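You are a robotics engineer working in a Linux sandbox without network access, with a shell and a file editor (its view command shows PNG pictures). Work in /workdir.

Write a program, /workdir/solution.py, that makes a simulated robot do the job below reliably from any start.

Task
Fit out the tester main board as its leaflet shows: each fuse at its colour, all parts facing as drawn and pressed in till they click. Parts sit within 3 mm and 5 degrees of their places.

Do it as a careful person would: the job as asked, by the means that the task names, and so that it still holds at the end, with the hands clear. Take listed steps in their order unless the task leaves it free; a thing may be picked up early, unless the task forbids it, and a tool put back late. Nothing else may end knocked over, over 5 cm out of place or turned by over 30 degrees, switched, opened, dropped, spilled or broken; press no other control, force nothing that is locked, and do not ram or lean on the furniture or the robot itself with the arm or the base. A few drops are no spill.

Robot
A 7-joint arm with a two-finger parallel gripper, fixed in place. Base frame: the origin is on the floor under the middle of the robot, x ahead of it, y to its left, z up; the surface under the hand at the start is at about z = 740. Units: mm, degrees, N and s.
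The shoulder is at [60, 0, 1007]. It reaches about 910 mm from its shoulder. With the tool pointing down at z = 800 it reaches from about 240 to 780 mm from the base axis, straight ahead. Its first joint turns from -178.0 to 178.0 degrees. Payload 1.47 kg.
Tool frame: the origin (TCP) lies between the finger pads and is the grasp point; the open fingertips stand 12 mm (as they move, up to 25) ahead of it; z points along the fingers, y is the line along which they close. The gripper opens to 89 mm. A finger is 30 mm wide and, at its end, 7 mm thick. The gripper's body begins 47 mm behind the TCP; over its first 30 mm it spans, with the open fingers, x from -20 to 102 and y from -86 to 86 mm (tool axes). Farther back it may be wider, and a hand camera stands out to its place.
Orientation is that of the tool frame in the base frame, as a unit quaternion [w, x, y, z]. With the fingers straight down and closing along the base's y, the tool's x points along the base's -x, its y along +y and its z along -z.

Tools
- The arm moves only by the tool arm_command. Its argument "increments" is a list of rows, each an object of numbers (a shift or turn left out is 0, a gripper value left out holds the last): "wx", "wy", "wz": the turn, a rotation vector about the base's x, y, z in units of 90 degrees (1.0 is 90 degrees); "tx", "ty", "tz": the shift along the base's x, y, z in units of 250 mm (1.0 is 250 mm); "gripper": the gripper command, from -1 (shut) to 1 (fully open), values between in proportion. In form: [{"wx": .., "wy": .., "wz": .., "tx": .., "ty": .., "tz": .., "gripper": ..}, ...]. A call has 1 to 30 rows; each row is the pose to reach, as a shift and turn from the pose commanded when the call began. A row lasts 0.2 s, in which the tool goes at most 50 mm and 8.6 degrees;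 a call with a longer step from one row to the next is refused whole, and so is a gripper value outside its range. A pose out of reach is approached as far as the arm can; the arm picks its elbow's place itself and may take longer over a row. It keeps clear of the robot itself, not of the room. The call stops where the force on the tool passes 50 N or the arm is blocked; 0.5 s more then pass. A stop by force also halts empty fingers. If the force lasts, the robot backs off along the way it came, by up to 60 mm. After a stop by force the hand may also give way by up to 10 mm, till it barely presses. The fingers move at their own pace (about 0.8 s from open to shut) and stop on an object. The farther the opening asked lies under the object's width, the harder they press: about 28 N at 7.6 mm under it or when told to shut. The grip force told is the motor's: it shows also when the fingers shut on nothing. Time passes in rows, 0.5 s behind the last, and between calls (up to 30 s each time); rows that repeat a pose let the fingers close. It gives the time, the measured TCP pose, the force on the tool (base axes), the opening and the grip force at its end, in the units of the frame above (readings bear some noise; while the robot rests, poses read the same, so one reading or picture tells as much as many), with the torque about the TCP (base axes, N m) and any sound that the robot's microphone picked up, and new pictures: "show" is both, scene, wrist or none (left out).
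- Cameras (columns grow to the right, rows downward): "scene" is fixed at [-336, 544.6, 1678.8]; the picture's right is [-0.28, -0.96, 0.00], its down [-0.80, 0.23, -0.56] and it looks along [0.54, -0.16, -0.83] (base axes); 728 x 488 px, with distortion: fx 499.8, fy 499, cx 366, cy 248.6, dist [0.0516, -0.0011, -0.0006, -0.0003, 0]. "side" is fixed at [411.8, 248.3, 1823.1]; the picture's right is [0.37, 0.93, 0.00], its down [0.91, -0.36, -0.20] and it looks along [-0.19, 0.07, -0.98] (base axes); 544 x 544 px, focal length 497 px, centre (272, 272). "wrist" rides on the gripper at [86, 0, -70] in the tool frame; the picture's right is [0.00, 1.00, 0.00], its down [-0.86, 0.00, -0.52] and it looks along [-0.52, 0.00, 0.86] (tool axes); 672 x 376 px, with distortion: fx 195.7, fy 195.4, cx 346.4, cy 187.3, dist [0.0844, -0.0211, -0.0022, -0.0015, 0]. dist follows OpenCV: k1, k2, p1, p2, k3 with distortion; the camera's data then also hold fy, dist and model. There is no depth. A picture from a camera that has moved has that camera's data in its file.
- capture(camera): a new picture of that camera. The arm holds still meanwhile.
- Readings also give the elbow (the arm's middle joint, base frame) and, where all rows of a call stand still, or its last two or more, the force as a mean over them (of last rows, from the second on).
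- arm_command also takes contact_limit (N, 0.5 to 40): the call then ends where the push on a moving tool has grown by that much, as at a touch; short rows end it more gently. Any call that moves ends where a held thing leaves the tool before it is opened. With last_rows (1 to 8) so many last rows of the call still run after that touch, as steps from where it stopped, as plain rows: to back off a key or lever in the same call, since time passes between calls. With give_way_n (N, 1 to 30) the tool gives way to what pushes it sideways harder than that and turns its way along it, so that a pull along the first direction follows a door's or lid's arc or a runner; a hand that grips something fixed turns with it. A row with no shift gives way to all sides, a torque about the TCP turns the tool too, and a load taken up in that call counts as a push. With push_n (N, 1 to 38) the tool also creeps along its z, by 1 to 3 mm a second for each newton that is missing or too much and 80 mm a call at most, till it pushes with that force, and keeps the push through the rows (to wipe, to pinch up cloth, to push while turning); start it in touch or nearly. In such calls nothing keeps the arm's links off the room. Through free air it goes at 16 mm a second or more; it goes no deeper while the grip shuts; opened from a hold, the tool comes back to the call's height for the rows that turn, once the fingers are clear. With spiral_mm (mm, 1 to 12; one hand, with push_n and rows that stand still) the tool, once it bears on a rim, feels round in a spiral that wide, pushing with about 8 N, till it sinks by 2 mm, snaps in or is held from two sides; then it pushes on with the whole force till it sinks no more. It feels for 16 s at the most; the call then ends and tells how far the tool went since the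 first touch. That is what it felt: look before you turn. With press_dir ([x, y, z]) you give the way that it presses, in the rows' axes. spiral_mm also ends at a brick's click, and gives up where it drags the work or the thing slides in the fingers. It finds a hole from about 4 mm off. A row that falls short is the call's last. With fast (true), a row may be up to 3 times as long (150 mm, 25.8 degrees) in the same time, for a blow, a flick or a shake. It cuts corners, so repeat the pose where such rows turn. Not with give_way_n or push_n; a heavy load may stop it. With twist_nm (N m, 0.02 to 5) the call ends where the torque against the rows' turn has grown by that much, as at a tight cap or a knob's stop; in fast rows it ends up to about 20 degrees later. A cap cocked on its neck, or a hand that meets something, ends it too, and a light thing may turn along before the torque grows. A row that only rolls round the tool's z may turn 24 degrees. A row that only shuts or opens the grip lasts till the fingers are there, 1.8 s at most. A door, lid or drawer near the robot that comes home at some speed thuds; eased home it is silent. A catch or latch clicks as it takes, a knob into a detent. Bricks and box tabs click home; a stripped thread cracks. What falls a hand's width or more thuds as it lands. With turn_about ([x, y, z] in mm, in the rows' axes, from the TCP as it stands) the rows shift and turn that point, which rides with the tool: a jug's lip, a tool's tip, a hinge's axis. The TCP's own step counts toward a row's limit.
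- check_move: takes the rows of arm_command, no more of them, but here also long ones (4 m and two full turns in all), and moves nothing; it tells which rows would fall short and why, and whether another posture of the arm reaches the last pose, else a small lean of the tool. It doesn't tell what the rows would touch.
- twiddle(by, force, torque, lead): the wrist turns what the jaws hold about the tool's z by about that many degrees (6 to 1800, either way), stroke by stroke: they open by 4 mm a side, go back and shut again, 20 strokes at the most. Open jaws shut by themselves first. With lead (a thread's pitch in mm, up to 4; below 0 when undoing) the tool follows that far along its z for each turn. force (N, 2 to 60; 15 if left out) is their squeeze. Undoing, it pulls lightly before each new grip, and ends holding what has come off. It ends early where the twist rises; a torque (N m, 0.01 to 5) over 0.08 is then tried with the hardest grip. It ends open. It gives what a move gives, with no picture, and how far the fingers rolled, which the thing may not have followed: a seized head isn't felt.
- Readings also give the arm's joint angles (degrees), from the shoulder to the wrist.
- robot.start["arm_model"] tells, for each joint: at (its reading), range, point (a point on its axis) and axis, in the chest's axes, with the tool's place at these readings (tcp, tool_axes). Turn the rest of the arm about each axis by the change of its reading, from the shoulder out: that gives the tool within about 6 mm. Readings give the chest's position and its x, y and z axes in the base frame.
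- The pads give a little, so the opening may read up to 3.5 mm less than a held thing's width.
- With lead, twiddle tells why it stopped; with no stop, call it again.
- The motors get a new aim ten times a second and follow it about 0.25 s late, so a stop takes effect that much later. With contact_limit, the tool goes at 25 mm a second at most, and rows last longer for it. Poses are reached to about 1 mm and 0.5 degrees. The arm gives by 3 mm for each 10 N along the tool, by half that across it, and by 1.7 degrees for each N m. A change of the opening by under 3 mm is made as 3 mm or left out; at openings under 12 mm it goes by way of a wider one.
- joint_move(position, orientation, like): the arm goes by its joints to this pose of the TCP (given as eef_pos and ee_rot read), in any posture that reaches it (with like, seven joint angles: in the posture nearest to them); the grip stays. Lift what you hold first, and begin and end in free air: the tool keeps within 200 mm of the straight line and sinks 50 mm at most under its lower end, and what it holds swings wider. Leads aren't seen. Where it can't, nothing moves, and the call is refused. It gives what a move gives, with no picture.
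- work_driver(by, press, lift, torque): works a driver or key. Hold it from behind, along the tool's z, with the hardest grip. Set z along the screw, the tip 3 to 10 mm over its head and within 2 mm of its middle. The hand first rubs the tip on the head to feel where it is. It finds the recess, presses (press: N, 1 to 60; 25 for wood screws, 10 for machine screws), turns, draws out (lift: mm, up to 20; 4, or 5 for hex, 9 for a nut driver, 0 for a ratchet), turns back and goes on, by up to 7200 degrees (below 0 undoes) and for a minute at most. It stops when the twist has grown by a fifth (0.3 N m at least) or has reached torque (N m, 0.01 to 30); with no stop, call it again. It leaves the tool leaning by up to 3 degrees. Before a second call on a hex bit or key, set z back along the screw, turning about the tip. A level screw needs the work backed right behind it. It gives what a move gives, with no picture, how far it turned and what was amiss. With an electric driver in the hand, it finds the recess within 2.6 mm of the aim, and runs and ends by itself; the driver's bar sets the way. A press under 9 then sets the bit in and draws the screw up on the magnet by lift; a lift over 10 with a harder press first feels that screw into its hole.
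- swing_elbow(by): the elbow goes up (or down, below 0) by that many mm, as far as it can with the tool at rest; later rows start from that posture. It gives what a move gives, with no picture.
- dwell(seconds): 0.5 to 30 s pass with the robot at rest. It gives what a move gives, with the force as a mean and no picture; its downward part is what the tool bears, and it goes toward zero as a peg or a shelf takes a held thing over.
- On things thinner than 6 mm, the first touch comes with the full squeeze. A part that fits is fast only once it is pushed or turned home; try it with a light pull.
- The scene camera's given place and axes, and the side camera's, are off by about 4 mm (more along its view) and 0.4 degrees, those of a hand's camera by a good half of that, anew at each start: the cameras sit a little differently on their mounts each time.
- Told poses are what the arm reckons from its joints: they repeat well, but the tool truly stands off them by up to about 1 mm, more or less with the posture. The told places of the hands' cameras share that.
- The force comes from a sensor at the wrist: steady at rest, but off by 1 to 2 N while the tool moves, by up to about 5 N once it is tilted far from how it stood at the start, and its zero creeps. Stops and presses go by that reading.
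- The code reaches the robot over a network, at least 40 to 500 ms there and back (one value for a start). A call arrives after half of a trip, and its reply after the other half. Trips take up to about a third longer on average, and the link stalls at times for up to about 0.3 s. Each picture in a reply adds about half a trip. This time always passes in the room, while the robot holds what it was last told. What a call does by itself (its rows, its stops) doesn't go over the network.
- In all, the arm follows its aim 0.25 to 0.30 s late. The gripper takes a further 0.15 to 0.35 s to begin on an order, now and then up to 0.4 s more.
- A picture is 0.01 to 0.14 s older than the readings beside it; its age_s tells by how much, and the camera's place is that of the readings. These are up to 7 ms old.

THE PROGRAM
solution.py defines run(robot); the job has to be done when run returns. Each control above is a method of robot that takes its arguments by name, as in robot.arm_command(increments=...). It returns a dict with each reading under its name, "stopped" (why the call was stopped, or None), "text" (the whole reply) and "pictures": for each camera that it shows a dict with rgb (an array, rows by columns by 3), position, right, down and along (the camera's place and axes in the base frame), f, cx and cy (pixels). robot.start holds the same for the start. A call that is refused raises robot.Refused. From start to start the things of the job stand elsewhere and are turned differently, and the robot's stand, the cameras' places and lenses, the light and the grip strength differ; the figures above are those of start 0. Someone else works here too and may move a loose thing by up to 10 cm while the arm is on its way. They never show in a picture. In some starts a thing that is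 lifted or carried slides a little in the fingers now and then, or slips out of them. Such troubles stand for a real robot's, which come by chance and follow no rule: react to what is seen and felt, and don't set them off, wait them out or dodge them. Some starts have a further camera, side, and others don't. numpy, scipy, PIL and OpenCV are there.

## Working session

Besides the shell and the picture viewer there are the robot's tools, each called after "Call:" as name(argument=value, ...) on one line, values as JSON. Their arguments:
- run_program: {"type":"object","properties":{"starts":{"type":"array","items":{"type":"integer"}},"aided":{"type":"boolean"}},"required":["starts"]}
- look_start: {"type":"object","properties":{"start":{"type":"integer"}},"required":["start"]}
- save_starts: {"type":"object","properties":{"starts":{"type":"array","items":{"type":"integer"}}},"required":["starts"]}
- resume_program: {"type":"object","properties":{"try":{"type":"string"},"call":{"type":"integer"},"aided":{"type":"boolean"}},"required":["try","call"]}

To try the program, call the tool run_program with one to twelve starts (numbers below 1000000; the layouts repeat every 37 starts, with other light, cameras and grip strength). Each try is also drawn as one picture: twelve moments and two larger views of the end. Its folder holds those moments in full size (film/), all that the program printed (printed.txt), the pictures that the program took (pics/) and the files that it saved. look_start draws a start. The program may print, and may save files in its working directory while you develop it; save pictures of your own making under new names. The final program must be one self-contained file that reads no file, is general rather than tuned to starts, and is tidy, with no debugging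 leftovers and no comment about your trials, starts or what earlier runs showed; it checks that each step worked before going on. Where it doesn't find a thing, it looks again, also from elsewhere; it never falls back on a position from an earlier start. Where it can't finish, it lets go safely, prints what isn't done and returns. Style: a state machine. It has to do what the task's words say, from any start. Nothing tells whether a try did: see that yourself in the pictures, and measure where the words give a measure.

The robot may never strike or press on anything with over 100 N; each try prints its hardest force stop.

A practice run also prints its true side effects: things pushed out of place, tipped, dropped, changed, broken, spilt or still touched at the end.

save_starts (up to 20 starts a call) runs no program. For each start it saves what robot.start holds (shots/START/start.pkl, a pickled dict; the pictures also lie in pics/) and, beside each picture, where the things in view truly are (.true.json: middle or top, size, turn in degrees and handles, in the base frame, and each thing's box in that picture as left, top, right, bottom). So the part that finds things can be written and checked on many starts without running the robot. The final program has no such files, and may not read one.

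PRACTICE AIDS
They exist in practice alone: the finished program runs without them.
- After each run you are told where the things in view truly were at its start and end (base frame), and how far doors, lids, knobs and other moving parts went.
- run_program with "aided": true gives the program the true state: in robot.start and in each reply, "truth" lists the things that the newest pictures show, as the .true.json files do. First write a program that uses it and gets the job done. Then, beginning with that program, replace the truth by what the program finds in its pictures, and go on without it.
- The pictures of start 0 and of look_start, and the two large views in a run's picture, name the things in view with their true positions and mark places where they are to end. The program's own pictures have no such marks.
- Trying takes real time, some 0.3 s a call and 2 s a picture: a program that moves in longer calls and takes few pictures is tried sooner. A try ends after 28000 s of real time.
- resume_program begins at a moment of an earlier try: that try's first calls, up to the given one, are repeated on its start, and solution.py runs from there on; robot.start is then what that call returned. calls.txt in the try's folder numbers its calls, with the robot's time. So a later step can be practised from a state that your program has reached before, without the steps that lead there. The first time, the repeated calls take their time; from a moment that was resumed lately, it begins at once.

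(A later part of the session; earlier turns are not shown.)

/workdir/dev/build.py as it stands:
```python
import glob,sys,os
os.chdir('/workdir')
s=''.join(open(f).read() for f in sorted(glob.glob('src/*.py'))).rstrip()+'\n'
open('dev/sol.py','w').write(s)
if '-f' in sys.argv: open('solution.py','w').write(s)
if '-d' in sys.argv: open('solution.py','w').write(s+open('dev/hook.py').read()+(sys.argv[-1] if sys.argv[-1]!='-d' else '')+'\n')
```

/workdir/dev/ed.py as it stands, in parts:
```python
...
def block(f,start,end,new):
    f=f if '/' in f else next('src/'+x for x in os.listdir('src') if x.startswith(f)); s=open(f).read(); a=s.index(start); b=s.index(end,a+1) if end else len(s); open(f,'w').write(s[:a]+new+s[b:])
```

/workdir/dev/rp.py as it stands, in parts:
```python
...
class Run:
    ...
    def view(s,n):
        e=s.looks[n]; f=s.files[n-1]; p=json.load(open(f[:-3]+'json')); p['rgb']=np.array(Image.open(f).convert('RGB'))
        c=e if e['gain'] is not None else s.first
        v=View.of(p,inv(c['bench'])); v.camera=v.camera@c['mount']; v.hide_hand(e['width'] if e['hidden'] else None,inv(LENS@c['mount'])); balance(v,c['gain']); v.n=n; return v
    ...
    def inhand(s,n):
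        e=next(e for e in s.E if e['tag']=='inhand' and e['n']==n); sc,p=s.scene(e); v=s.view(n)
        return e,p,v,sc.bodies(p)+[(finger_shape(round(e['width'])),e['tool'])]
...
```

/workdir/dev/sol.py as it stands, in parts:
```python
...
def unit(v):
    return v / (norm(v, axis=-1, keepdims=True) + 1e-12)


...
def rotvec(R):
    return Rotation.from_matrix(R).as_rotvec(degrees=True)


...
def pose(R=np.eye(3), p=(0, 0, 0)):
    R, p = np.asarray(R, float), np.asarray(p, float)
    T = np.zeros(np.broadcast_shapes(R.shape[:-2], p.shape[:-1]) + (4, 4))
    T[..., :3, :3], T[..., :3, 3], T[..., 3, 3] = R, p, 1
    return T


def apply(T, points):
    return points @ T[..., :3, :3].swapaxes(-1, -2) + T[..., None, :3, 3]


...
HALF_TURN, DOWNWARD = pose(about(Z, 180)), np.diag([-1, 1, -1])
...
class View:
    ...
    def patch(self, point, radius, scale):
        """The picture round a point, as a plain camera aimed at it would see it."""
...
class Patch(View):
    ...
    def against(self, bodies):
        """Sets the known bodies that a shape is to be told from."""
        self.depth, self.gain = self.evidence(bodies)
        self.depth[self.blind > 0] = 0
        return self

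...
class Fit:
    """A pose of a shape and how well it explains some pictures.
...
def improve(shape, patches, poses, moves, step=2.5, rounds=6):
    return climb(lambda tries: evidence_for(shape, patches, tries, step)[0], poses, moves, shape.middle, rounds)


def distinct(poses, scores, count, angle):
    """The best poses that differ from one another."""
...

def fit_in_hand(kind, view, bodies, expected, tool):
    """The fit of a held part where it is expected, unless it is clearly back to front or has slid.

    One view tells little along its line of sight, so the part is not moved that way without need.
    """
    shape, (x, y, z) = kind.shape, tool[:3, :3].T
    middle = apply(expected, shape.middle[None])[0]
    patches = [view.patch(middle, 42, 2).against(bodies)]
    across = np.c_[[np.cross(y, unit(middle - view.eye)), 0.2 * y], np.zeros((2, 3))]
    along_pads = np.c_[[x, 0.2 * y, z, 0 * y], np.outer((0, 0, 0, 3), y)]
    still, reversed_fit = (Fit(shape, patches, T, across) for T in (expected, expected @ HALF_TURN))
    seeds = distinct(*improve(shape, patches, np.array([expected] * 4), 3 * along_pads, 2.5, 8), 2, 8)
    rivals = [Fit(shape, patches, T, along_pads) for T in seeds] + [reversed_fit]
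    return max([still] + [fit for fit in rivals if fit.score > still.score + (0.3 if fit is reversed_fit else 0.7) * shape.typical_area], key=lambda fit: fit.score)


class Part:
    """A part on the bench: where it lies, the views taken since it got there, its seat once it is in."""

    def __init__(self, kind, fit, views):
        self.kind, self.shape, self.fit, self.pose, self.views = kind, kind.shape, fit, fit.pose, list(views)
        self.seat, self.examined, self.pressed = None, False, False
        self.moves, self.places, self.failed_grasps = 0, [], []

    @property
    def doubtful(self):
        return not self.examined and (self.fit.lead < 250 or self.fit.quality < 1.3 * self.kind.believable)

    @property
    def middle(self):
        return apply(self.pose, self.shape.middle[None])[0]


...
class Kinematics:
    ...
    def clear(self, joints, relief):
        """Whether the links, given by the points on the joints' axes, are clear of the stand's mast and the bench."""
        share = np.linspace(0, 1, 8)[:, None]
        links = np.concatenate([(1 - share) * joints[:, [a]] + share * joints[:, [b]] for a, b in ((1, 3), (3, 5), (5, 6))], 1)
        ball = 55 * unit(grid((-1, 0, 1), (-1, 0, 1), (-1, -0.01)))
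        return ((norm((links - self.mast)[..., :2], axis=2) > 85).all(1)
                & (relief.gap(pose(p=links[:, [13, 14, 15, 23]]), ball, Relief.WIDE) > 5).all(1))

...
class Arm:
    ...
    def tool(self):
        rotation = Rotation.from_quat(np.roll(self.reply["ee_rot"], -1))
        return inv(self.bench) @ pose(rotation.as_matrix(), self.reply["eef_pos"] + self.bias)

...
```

```bash
cd /workdir; cat src/30_view.py; sed -n 70,117p src/32_bench.py; cat src/16_paint.py
```

```text
# ---------------------------------------------------------------- pictures

def finger_tip(width):
    """How far the fingertips stand ahead of the TCP at an opening."""
    return np.sqrt(55 ** 2 - (width / 2 - 8.9) ** 2) - 30


@lru_cache(None)
def finger_shape(width):
    tip, inner = finger_tip(width), width / 2
    pieces = (((-15.5, 15.5), (inner, inner + 7), (tip - 44, tip)),
              ((-10, 10), (inner, inner + 15), (tip - 44, tip - 9)),
              ((-16, 16), (inner, inner + 19), (tip - 58, tip - 42)),
              ((-16, 16), (10, inner + 10), (-65, tip - 58)),
              ((-7, 7), (inner, inner + 34), (-70, tip - 52)),
              ((-7, 7), (inner, 59 + 0.3 * width), (-80, tip - 61)))
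    return Shape(*[box("black", x, side * np.array(y), z) for x, y, z in pieces for side in (-1, 1)])


PALM = Shape(box("white", (-27, 27), (-53, 53), (-80, -47)),
             box("white", (-38, 38), (-53, 53), (-160, -80)),
             box("black", (-57, -38), (-18, 18), (-122, -82)),
             box("black", (38, 85), (-15, 15), (-125, -92)),
             box("black", (78, 110), (-17, 17), (-102, -63)),
             box("white", (-38, 38), (-58, 38), (-180, -160)),
             box("white", (-40, 40), (-40, 40), (-250, -180)))
LENS = pose([[0, -0.856, -0.517], [1, 0, 0], [0, -0.517, 0.856]], (85.5, 0, -70.35))


def distort(xy, lens):
    k1, k2, p1, p2 = lens[:4]
    x, y = xy[..., 0], xy[..., 1]
    r = x * x + y * y
    k = 1 + np.minimum(r, 3.5) * (k1 + np.minimum(r, 3.5) * k2)
    return np.stack([x * k + 2 * p1 * x * y + p2 * (r + 2 * x * x),
                     y * k + p1 * (r + 2 * y * y) + 2 * p2 * x * y], -1)


@lru_cache(None)
def pixel_rays(size, focal, centre, lens):
    """The ray of every pixel in the camera's frame, scaled to depth 1."""
    xy = goal = (np.dstack(np.indices(size)[::-1]) - centre) / focal
    for _ in range(8 * any(lens)):
        xy = xy + 0.9 * (goal - distort(xy, lens))
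    return np.dstack([xy, np.ones(size)]).astype(np.float32)


class View:
    """A picture, the camera that took it, and the pixels that are of no use."""

    def __init__(self, raw, camera, focal, centre, lens=(0, 0, 0, 0)):
        self.raw, self.camera, self.focal, self.centre, self.lens = raw, camera, focal, centre, lens
        self.size, self.tint = raw.shape[:2], np.ones(3, np.float32)
        self.blind = np.zeros(self.size, np.uint8)

    @classmethod
    def of(cls, picture, frame):
        u, _, v = np.linalg.svd(np.transpose([picture["right"], picture["down"], picture["along"]]))
        return cls(picture["rgb"], frame @ pose(u @ v, picture["position"]),
                   (picture["f"], picture.get("fy", picture["f"])), (picture["cx"], picture["cy"]),
                   tuple(picture.get("dist", (0, 0, 0, 0))))

    @property
    def rgb(self):
        return self.raw * self.tint

    @property
    def eye(self):
        return self.camera[:3, 3]

    @property
    def rays(self):
        return pixel_rays(self.size, self.focal, self.centre, self.lens)

    def pixels(self, local):
        xy = np.clip(local[..., :2] / np.maximum(local[..., 2:], 1e-3), -3, 3)
        return ((distort(xy, self.lens) if any(self.lens) else xy) * self.focal + self.centre).astype(np.float32)

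    def local(self, points):
        return (points - self.eye) @ self.camera[:3, :3]

    def project(self, points):
        return self.pixels(self.local(points))

    def spots(self, points):
        """Row and column of each point, and whether the picture shows that pixel."""
        at = np.rint(self.project(points)[..., ::-1]).astype(int)
        inside = np.clip(at, 0, np.subtract(self.size, 1))
        spot = inside[..., 0], inside[..., 1]
        return spot, (at == inside).all(-1) & (self.blind[spot] == 0)

    def hide_hand(self, width, tool=inv(LENS)):
        """Marks the hand's own pixels as blind; `tool` is its pose in the camera's frame."""
        for corners in apply(tool, finger_shape(round(width)).corners) if width is not None else ():
            cv2.fillConvexPoly(self.blind, cv2.convexHull(self.pixels(corners).astype(np.int32)), 1)
        self.blind[int(self.centre[1] + 0.72 * self.focal[1]):] = 1
        self.blind = cv2.dilate(self.blind, np.ones((5, 5), np.uint8))

    def patch(self, point, radius, scale):
        """The picture round a point, as a plain camera aimed at it would see it."""
        way = unit(point - self.eye)
        right = unit(np.cross(self.camera[:3, 1], way))
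        camera = pose(np.transpose([right, np.cross(way, right), way]), self.eye)
        half, focal = int(radius * scale), scale * norm(point - self.eye)
        xy = (np.dstack(np.indices((2 * half, 2 * half))[::-1]) - half) / focal
        rays = np.dstack([xy, np.ones(xy.shape[:2])]).astype(np.float32)
        at = self.pixels(rays @ (camera[:3, :3].T @ self.camera[:3, :3]))
        blind = cv2.remap(self.blind, at, None, cv2.INTER_NEAREST, borderValue=1)
        rgb = cv2.remap(self.rgb, at, None, cv2.INTER_CUBIC, borderMode=cv2.BORDER_REPLICATE)
        return Patch(rgb, camera, focal, blind, rays)

    def draw(self, bodies):
        """Depth and paint at every pixel of bodies that are given as (shape, pose)."""
        depth, paint = np.full(self.size, 1e4, np.float32), np.zeros(self.size, np.uint8)
        for shape, T in bodies:
            camera = (inv(T) @ self.camera).astype(np.float32)
            local = self.local(apply(T, shape.corners))
            at = self.pixels(local)
            near = local[..., 2].min(1) < 0.5 * norm(shape.high - shape.low, axis=1)
            first = np.where(near[:, None], 0, np.maximum(at.min(1) - 4, 0)).astype(int)
            last = np.where(near[:, None], 9999, np.maximum(at.max(1) + 5, 0)).astype(int)
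            for i in np.flatnonzero((last > 0).all(1) & (first < self.size[::-1]).all(1)):
                window = np.s_[first[i, 1]:last[i, 1], first[i, 0]:last[i, 0]]
                reach = cut(shape.low[i], shape.high[i], camera[:3, 3], self.rays[window] @ camera[:3, :3].T)[0]
                nearer = reach < depth[window]
                depth[window][nearer], paint[window][nearer] = reach[nearer], shape.paint[i]
        return depth, paint

    def evidence(self, bodies, paints=slice(None)):
        """Depth of the known bodies, and at each pixel how much each paint beats theirs."""
        depth, paint = self.draw(bodies)
        colour = colour_numbers(self.rgb)
        gain = colour_table()[:, paints][colour] - colour_table()[colour, paint][..., None]
        return depth, np.clip(gain, -3, 3) * (self.blind == 0)[..., None]

    def edges(self, shape, T, step, reach, depth=None):
        """Matches the shape's visible edges with the picture's, up to `reach` pixels away.

        Gives the points, how their misses grow as they move, the misses and their weights.
        """
        points, along, owner = shape.wire(step)
        keep = shape.sharp[owner] & self.spots(apply(T, points))[1]
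        points, along, owner = points[keep], along[keep], owner[keep]
        eye = apply(inv(T), self.eye[None])[0]
        across = np.cross(unit(points - eye), along)
        (a, box_a, face_a), (b, box_b, face_b) = (
            shape.cast(eye, points + side * unit(across) - eye) for side in (-0.3, 0.3))
        gap = 2 / norm(points - eye, axis=1)
        a, b = np.minimum(a, 9), np.minimum(b, 9)
        keep = (norm(across, axis=1) > 0.25) & (np.minimum(a, b) > 1 - gap)
        keep &= (box_a == owner) & (a < 9) | (box_b == owner) & (b < 9)
        keep &= (shape.paint[box_a] != shape.paint[box_b]) | (face_a != face_b) | (abs(a - b) > 2 * gap)
        if depth is not None:
            placed = apply(T, points)
            keep &= self.local(placed)[:, 2] < depth[self.spots(placed)[0]] + 2
        points, along = apply(T, points[keep]), along[keep] @ T[:3, :3].T
        if not len(points):
            return points, points, points[:, 0], points[:, 0]
        at = self.project(points)
        slope = self.project(points[:, None] + np.eye(3)) - at[:, None]
        tangent = unit((along[:, None] @ slope)[:, 0])
        normal = tangent[:, ::-1] * [1, -1]
        offsets = np.arange(-reach - 1, reach + 1.01, 0.5)
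        line = at[:, None] + normal[:, None] * offsets[:, None]
        rgb = self.rgb
        profile = sum(cv2.remap(rgb, (line + side * tangent[:, None]).astype(np.float32), None,
                                cv2.INTER_CUBIC, borderMode=cv2.BORDER_REPLICATE) for side in (-1, 0, 1)) / 3
        steep = norm(profile[:, 2:] - profile[:, :-2], axis=2)
        before, here, after, offsets = steep[:, :-2], steep[:, 1:-1], steep[:, 2:], offsets[2:-2]
        merit = here * (here >= np.maximum(before, after)) * np.exp(-(offsets / reach) ** 2)
        best = np.arange(len(at)), merit.argmax(1)
        shift = 0.25 * (before - after)[best] / np.minimum((before + after - 2 * here)[best], -1e-6)
        weight = np.minimum(here[best] / 25, 1) * (merit[best] > 3)
        return points, (slope @ normal[..., None])[..., 0], offsets[best[1]] + np.clip(shift, -1, 1), weight


class Patch(View):
    """A small undistorted cut-out of a view."""

    def __init__(self, rgb, camera, focal, blind, rays):
        super().__init__(rgb, camera, (focal, focal), (len(rgb) // 2,) * 2)
        self.blind, self.own_rays = blind, rays
        self.blind[[0, -1]] = self.blind[:, [0, -1]] = 1
        self.depth = self.gain = None

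    @property
    def rays(self):
        return self.own_rays

    def match(self, shape, poses, step):
        """For each pose, the evidence for the shape's colours and the area shown, in square mm."""
        points, normals, paints = shape.skin(step)
        relative = inv(self.camera) @ poses
        way = unit(-(relative[:, None, :3, 3] @ relative[:, :3, :3])[:, 0] - shape.middle)
        area = (way @ normals.T) * shape.exposure(step)[(way @ shape.DIRECTIONS.T).argmax(1)]
        area *= np.clip(4 * way @ unit(normals).T - 0.6, 0, 1)  # at a grazing angle a face mirrors other things
        x, y, z = relative[:, :3].swapaxes(0, 1).astype(np.float32) @ np.c_[points, np.ones(len(points))].T.astype(np.float32)
        size, zoom = self.size[0], np.float32(self.focal[0]) / z
        column, row = (np.clip(v * zoom + (size // 2 + 0.5), 0, size - 1).astype(np.int32) for v in (x, y))
        spot = row * size + column
        area *= z < self.depth.take(spot) + 1.5
        return (area * self.gain.take(spot * len(PAINTS) + paints)).sum(1), area.sum(1)

    def against(self, bodies):
        """Sets the known bodies that a shape is to be told from."""
        self.depth, self.gain = self.evidence(bodies)
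        self.depth[self.blind > 0] = 0
        return self

    def central(self, paint):
        """The evidence for a paint in the middle of the patch."""
        middle = slice(self.centre[0] - 3, self.centre[0] + 4)
        return np.maximum(self.gain[middle, middle, paint], 0).mean()


def robust_solve(rows, misses, weights, scale, prior, pull=0):
    """Least squares that discounts misses well over `scale`; `prior` holds each unknown near `pull`."""
    x = np.zeros(rows.shape[1])
    for _ in range(4):
        weighted = rows.T * (weights / (1 + ((misses - rows @ x) / scale) ** 2))
        x = np.linalg.solve(weighted @ rows + np.diag(prior), weighted @ misses + prior * pull)
    return x


def twist_rows(points, slopes, pivot):
    """How misses grow with a shift, and with a turn about the pivot."""
    return np.c_[slopes, np.radians(np.cross(points - pivot, slopes))]

        found = [patch.edges(shape, T, 1.5, reach, patch.depth) for patch in patches]
        points, slopes, misses, weights = map(np.concatenate, zip(*found))
        rows = twist_rows(points, slopes, apply(T, shape.middle[None])) @ moves.T
        mix = robust_solve(rows, misses, weights, reach / 3, np.full(len(moves), 3.0))
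        T = nudged(T, mix @ moves, shape.middle)
    return T, weights @ np.exp(-(misses - rows @ mix) ** 2) / (len(weights) + 10)


def nearest_views(views, point, count):
    showing = [view for view in views if view.spots(point)[1]]
    return sorted(showing, key=lambda view: norm(view.eye - point))[:count]


def slide_to_fit(views, shape, T, spread):
    """Shifts and turns a large thing on the table until its colours and edges match."""
    patches = [view.patch(T[:3, 3], 0.75 * shape.size.max() + 30, 0.7).against([(BENCH, np.eye(4))])
               for view in nearest_views(views, T[:3, 3], 6)]
    poses, scores = climb(lambda poses: sum(patch.match(shape, poses, 7)[0] for patch in patches),
                          np.array([T] * 3), spread * SLIDE * [1, 1, 1, 1, 1, 0.1], shape.middle, 12, 24)
    return align_edges(shape, patches, poses[scores.argmax()], SLIDE, (4, 3, 2))[0]


def calibrate(views, board):
    """Fits the board's pose and the camera's seat on the hand to the board's edges in many views."""
    views = [view for view in views if view.spots(board[:3, 3])[1]]
    told, mount = [view.camera for view in views], np.eye(4)
    errors = np.zeros((len(views), 6))
    for reach in (6, 5, 4, 3, 3, 2, 2):
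        rows, misses, weights = [], [], []
        for i, view in enumerate(views):
            view.camera = nudged(told[i] @ mount, errors[i])
            points, slopes, miss, weight = view.edges(BOARD, board, 5, reach)
            row = np.zeros((len(points), 2 + len(views), 6))
            row[:, 0] = twist_rows(points, slopes, board[:3, 3])
            row[:, 1] = -twist_rows(view.local(points), slopes @ view.camera[:3, :3], 0)
            row[:, 2 + i] = -twist_rows(points, slopes, view.eye)
            rows.append(row.reshape(len(points), row.shape[1] * 6))
            misses.append(miss)
            weights.append(weight)
        rows, misses, weights = map(np.concatenate, (rows, misses, weights))
        prior = np.r_[0.01, 0.01, 0.01, 1e7, 1e7, 0.01, [0.01] * 6, [20, 20, 20, 300, 300, 300] * len(views)]
        x = robust_solve(rows, misses, weights, reach / 4, prior, np.r_[[0] * 12, -errors.ravel()])
        board, mount = nudged(board, x[:6]), mount @ nudged(np.eye(4), x[6:12])
        errors += x[12:].reshape(-1, 6)
    for view, camera in zip(views, told):
        view.camera = camera
    return board, mount, weights @ (abs(misses) < 0.7) / weights.sum()

PAINT = {name: i for i, name in enumerate(PAINTS)}
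GREY, LEVELS = 150, 48


def tones(rgb):
    r, g, b = np.moveaxis(rgb / 255 + 0.06, -1, 0)
    return np.stack([np.log((r + g + b) / 3), np.log(r / g), np.log(b / g)], -1)


@lru_cache(None)
def colour_table():
    """Log likelihood of every quantised colour under every paint."""
    level = ((np.arange(LEVELS) + 0.5) / LEVELS) ** 1.5 * 300
    tone = tones(grid(level, level, level))[:, None]
    table = []
    for mixture in map(np.array, PAINTS.values()):
        weight, mean, spread = mixture[:, 0], mixture[:, 1:4], mixture[:, 4:]
        bells = np.exp(-0.5 * (((tone - mean) / spread) ** 2).sum(-1)) / spread.prod(1)
        table.append(np.log(bells @ weight + 0.3))
    return np.array(table, np.float32).T.copy()


def colour_numbers(rgb):
    level = np.minimum((np.maximum(rgb, 0) / 300) ** (1 / 1.5) * LEVELS, LEVELS - 1).astype(int)
    return level @ [LEVELS ** 2, LEVELS, 1]
```

```bash
cd /workdir/dev; export OMP_NUM_THREADS=1 OPENBLAS_NUM_THREADS=1; cat ed.py; cp -r ../src /tmp/src_ctx10; python3 - <<'E'
from ed import *
# in-hand: slides go along the fingers
block('34','def fit_in_hand','class Part:','''def fit_in_hand(kind, view, bodies, expected, tool):
    """The fit of a held part where it is expected, unless it is clearly back to front or has slid.

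    One view tells little along its line of sight, so a part is taken to slide along the fingers only.
    """
    shape, (_, y, z) = kind.shape, tool[:3, :3].T
    middle = apply(expected, shape.middle[None])[0]
    patches = [view.patch(middle, 42, 2).against(bodies)]
    across = np.c_[[np.cross(y, unit(middle - view.eye)), 0.2 * y], np.zeros((2, 3))]
    along_pads = np.c_[[0.2 * y, z, 0 * y], np.outer((0, 0, 3), y)]
    still, reversed_fit = (Fit(shape, patches, T, across) for T in (expected, expected @ HALF_TURN))
    seeds = distinct(*improve(shape, patches, np.array([expected] * 4), 3 * along_pads, 2.5, 8), 2, 8)
    rivals = [(Fit(shape, patches, T, along_pads), 0.45) for T in seeds] + [(reversed_fit, 0.3)]
    better = [fit for fit, lead in rivals if fit.score > still.score + lead * shape.typical_area]
    return max([still] + better, key=lambda fit: fit.score)


''')
E
python3 build.py; cat > /tmp/o4.py <<'E'
from rp import *
import sol,sys
F=[]; f0=Fit.__init__
def f1(s,*a,**k): f0(s,*a,**k); F.append(s)
Fit.__init__=f1
out=[]
for d in sys.argv[1:]:
    r=Run(d)
    for e in [e for e in r.E if e['tag']=='inhand']:
        e,p,v,b=r.inhand(e['n']); F.clear(); T=e['tool']; fit_in_hand(p.kind,v,b,e['expected'],T)
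        best=max(F[2:],key=lambda f:f.score); m=pose(p=p.shape.middle)
        dev=lambda A:np.r_[(inv(T)@A@m-inv(T)@e['expected']@m)[[0,2],3],rotvec((inv(T)@A)[:3,:3]@(inv(T)@e['expected'])[:3,:3].T)[1]].round(1).tolist()
        out.append(((best.score-F[0].score)/p.shape.typical_area,d[-2:],e['n'],p.kind.name[:8],dev(best.pose),'still',dev(F[0].pose)[:2],'old',dev(e['fit'])))
out.sort(reverse=True); print(len(out))
for o in out[:34]: print(f'{o[0]:.2f}',*o[1:])
E
python3 - 040_start{75,83,94,80,85,76,78,88,77,84} < /tmp/o4.py
```

```text
import os; os.chdir('/workdir')
def sub(f,a,b,n=1):
    f=f if '/' in f else next('src/'+x for x in os.listdir('src') if x.startswith(f)); s=open(f).read(); assert a in s,(f,a); open(f,'w').write(s.replace(a,b,n))
def block(f,start,end,new):
    f=f if '/' in f else next('src/'+x for x in os.listdir('src') if x.startswith(f)); s=open(f).read(); a=s.index(start); b=s.index(end,a+1) if end else len(s); open(f,'w').write(s[:a]+new+s[b:])
349
1.40 88 59 relay [0.0, 4.6, 3.6] still [0.3, 0.3] old [-1.0, 5.5, 3.1]
1.31 88 62 relay [0.0, 4.3, 1.3] still [-0.1, -0.1] old [-0.5, 4.9, 1.6]
1.26 88 65 red fuse [-0.0, 3.2, -0.4] still [-0.0, -0.0] old [-2.6, 5.9, 1.9]
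1.22 94 65 relay [0.0, 6.8, 4.4] still [-0.8, -0.6] old [1.2, 5.9, 7.6]
1.15 85 69 relay [-0.0, 15.9, 11.2] still [-0.7, -0.6] old [8.2, 12.0, 11.4]
0.95 77 45 relay [-0.0, 6.0, 5.2] still [-0.2, -0.1] old [0.2, 7.3, 2.5]
0.92 94 31 relay [-0.0, 1.0, 4.6] still [-0.5, -0.5] old [-0.5, -0.5, 0.0]
0.87 78 125 yellow f [-0.0, -1.1, -3.2] still [0.1, 0.1] old [0.1, 0.1, -0.0]
0.86 76 202 controll [0.0, -2.5, 1.5] still [-0.5, -0.5] old [-1.0, -1.4, 1.2]
0.80 85 72 load mod [0.0, 0.1, 5.5] still [-0.4, -0.4] old [-1.6, 1.3, 0.3]
0.78 78 98 relay [-0.0, 7.4, 16.4] still [-0.4, -0.3] old [-0.4, -0.3, 0.0]
0.71 78 36 load mod [0.0, -0.1, 5.1] still [-0.3, -0.3] old [-0.3, -0.3, 0.0]
0.65 84 126 terminal [0.0, 1.6, 6.3] still [0.1, 0.1] old [0.1, 0.1, 0.0]
0.64 94 190 terminal [0.0, 3.4, 1.5] still [1.3, 1.2] old [-1.4, 4.8, 0.9]
0.60 94 180 terminal [-0.0, 0.0, -3.1] still [0.1, 0.1] old [-3.1, 2.9, 0.9]
0.60 78 52 relay [0.0, 6.2, 13.8] still [-0.3, -0.2] old [-0.3, -0.2, 0.0]
0.58 76 68 relay [0.0, 5.2, 10.7] still [-0.3, -0.2] old [-0.3, -0.2, 0.0]
0.56 80 42 load mod [-0.0, -1.4, 9.5] still [0.5, 0.4] old [-2.6, 0.7, -0.3]
0.56 75 33 relay [0.0, 7.7, 16.4] still [-0.7, -0.6] old [-0.7, -0.6, -0.0]
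0.53 94 45 relay [0.0, 5.2, 12.7] still [-0.4, -0.3] old [-0.4, -0.3, 0.0]
0.50 83 114 terminal [-0.0, 3.7, -2.5] still [-0.2, -0.2] old [-0.2, -0.2, 0.0]
0.49 83 108 terminal [0.0, 2.9, 0.6] still [1.2, 1.1] old [-1.7, 4.5, 0.7]
0.48 76 39 relay [-0.0, 4.4, 10.6] still [-0.1, -0.1] old [-0.1, -0.1, 0.0]
0.46 85 107 relay [0.0, 5.8, 14.8] still [-0.6, -0.6] old [-0.6, -0.6, 0.0]
0.46 75 62 relay [0.0, 7.6, 14.0] still [-0.4, -0.4] old [-0.4, -0.4, 0.0]
0.45 76 200 controll [0.0, 1.2, -3.6] still [0.5, 0.4] old [0.5, 0.4, -0.0]
0.43 77 51 orange f [0.0, 0.2, 11.4] still [-0.4, -0.3] old [-0.4, -0.3, 0.0]
0.43 83 57 relay [0.0, -0.4, 1.0] still [-0.6, -0.5] old [-0.6, -0.5, 0.0]
0.42 88 49 relay [0.0, 6.2, 14.7] still [-0.5, -0.4] old [-0.5, -0.4, 0.0]
0.41 78 42 relay [0.0, 10.3, 18.9] still [-0.0, -0.0] old [-0.0, -0.0, 0.0]
0.40 78 129 terminal [-0.0, -0.4, -0.2] still [-0.2, -0.2] old [-0.2, -0.2, 0.0]
0.40 83 130 controll [-0.0, 1.1, -3.5] still [0.5, 0.5] old [0.5, 0.5, 0.0]
0.39 94 110 green fu [0.0, 2.3, 25.2] still [-0.4, -0.4] old [-0.4, -0.4, 0.0]
0.38 77 94 controll [-0.0, -0.5, -5.1] still [0.0, 0.0] old [0.0, 0.0, -0.0]
```

```bash
cd /workdir; wc -l src/*.py; ls runs | tail -20
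```

```text
Wedged fuse hang tests: start 9 creeps 0.012 mm/s/N quietly (foam share ~1N); starts 1, 7: gripped fuse chatters, slides 10-22 mm in the pads (1 rose 3.5mm per try). Seams run along foam y.
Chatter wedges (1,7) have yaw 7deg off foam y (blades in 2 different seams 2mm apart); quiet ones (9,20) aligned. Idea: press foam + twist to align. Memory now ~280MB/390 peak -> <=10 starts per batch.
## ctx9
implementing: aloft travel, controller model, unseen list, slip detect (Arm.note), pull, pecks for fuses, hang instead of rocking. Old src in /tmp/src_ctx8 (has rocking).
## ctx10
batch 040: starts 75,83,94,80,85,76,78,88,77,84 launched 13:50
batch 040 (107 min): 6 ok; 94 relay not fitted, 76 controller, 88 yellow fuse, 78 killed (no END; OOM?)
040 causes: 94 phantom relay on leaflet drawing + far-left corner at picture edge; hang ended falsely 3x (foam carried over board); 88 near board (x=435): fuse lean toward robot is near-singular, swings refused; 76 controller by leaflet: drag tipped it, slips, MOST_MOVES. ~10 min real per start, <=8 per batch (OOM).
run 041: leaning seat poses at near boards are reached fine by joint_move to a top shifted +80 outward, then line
    78 src/10_math.py
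    42 src/15_paint.py
    26 src/16_paint.py
    94 src/20_shape.py
   109 src/22_models.py
    49 src/24_relief.py
   229 src/30_view.py
   117 src/32_bench.py
   303 src/34_parts.py
   315 src/40_arm.py
   311 src/50_plan.py
   453 src/60_job.py
  2126 total
032_start51
033_start51
034_start1
035_start9
036_start1
037_start7
038_start7
039_start39
039_start41
040_start75
040_start76
040_start77
040_start78
040_start80
040_start83
040_start84
040_start85
040_start88
040_start94
041_start14
```

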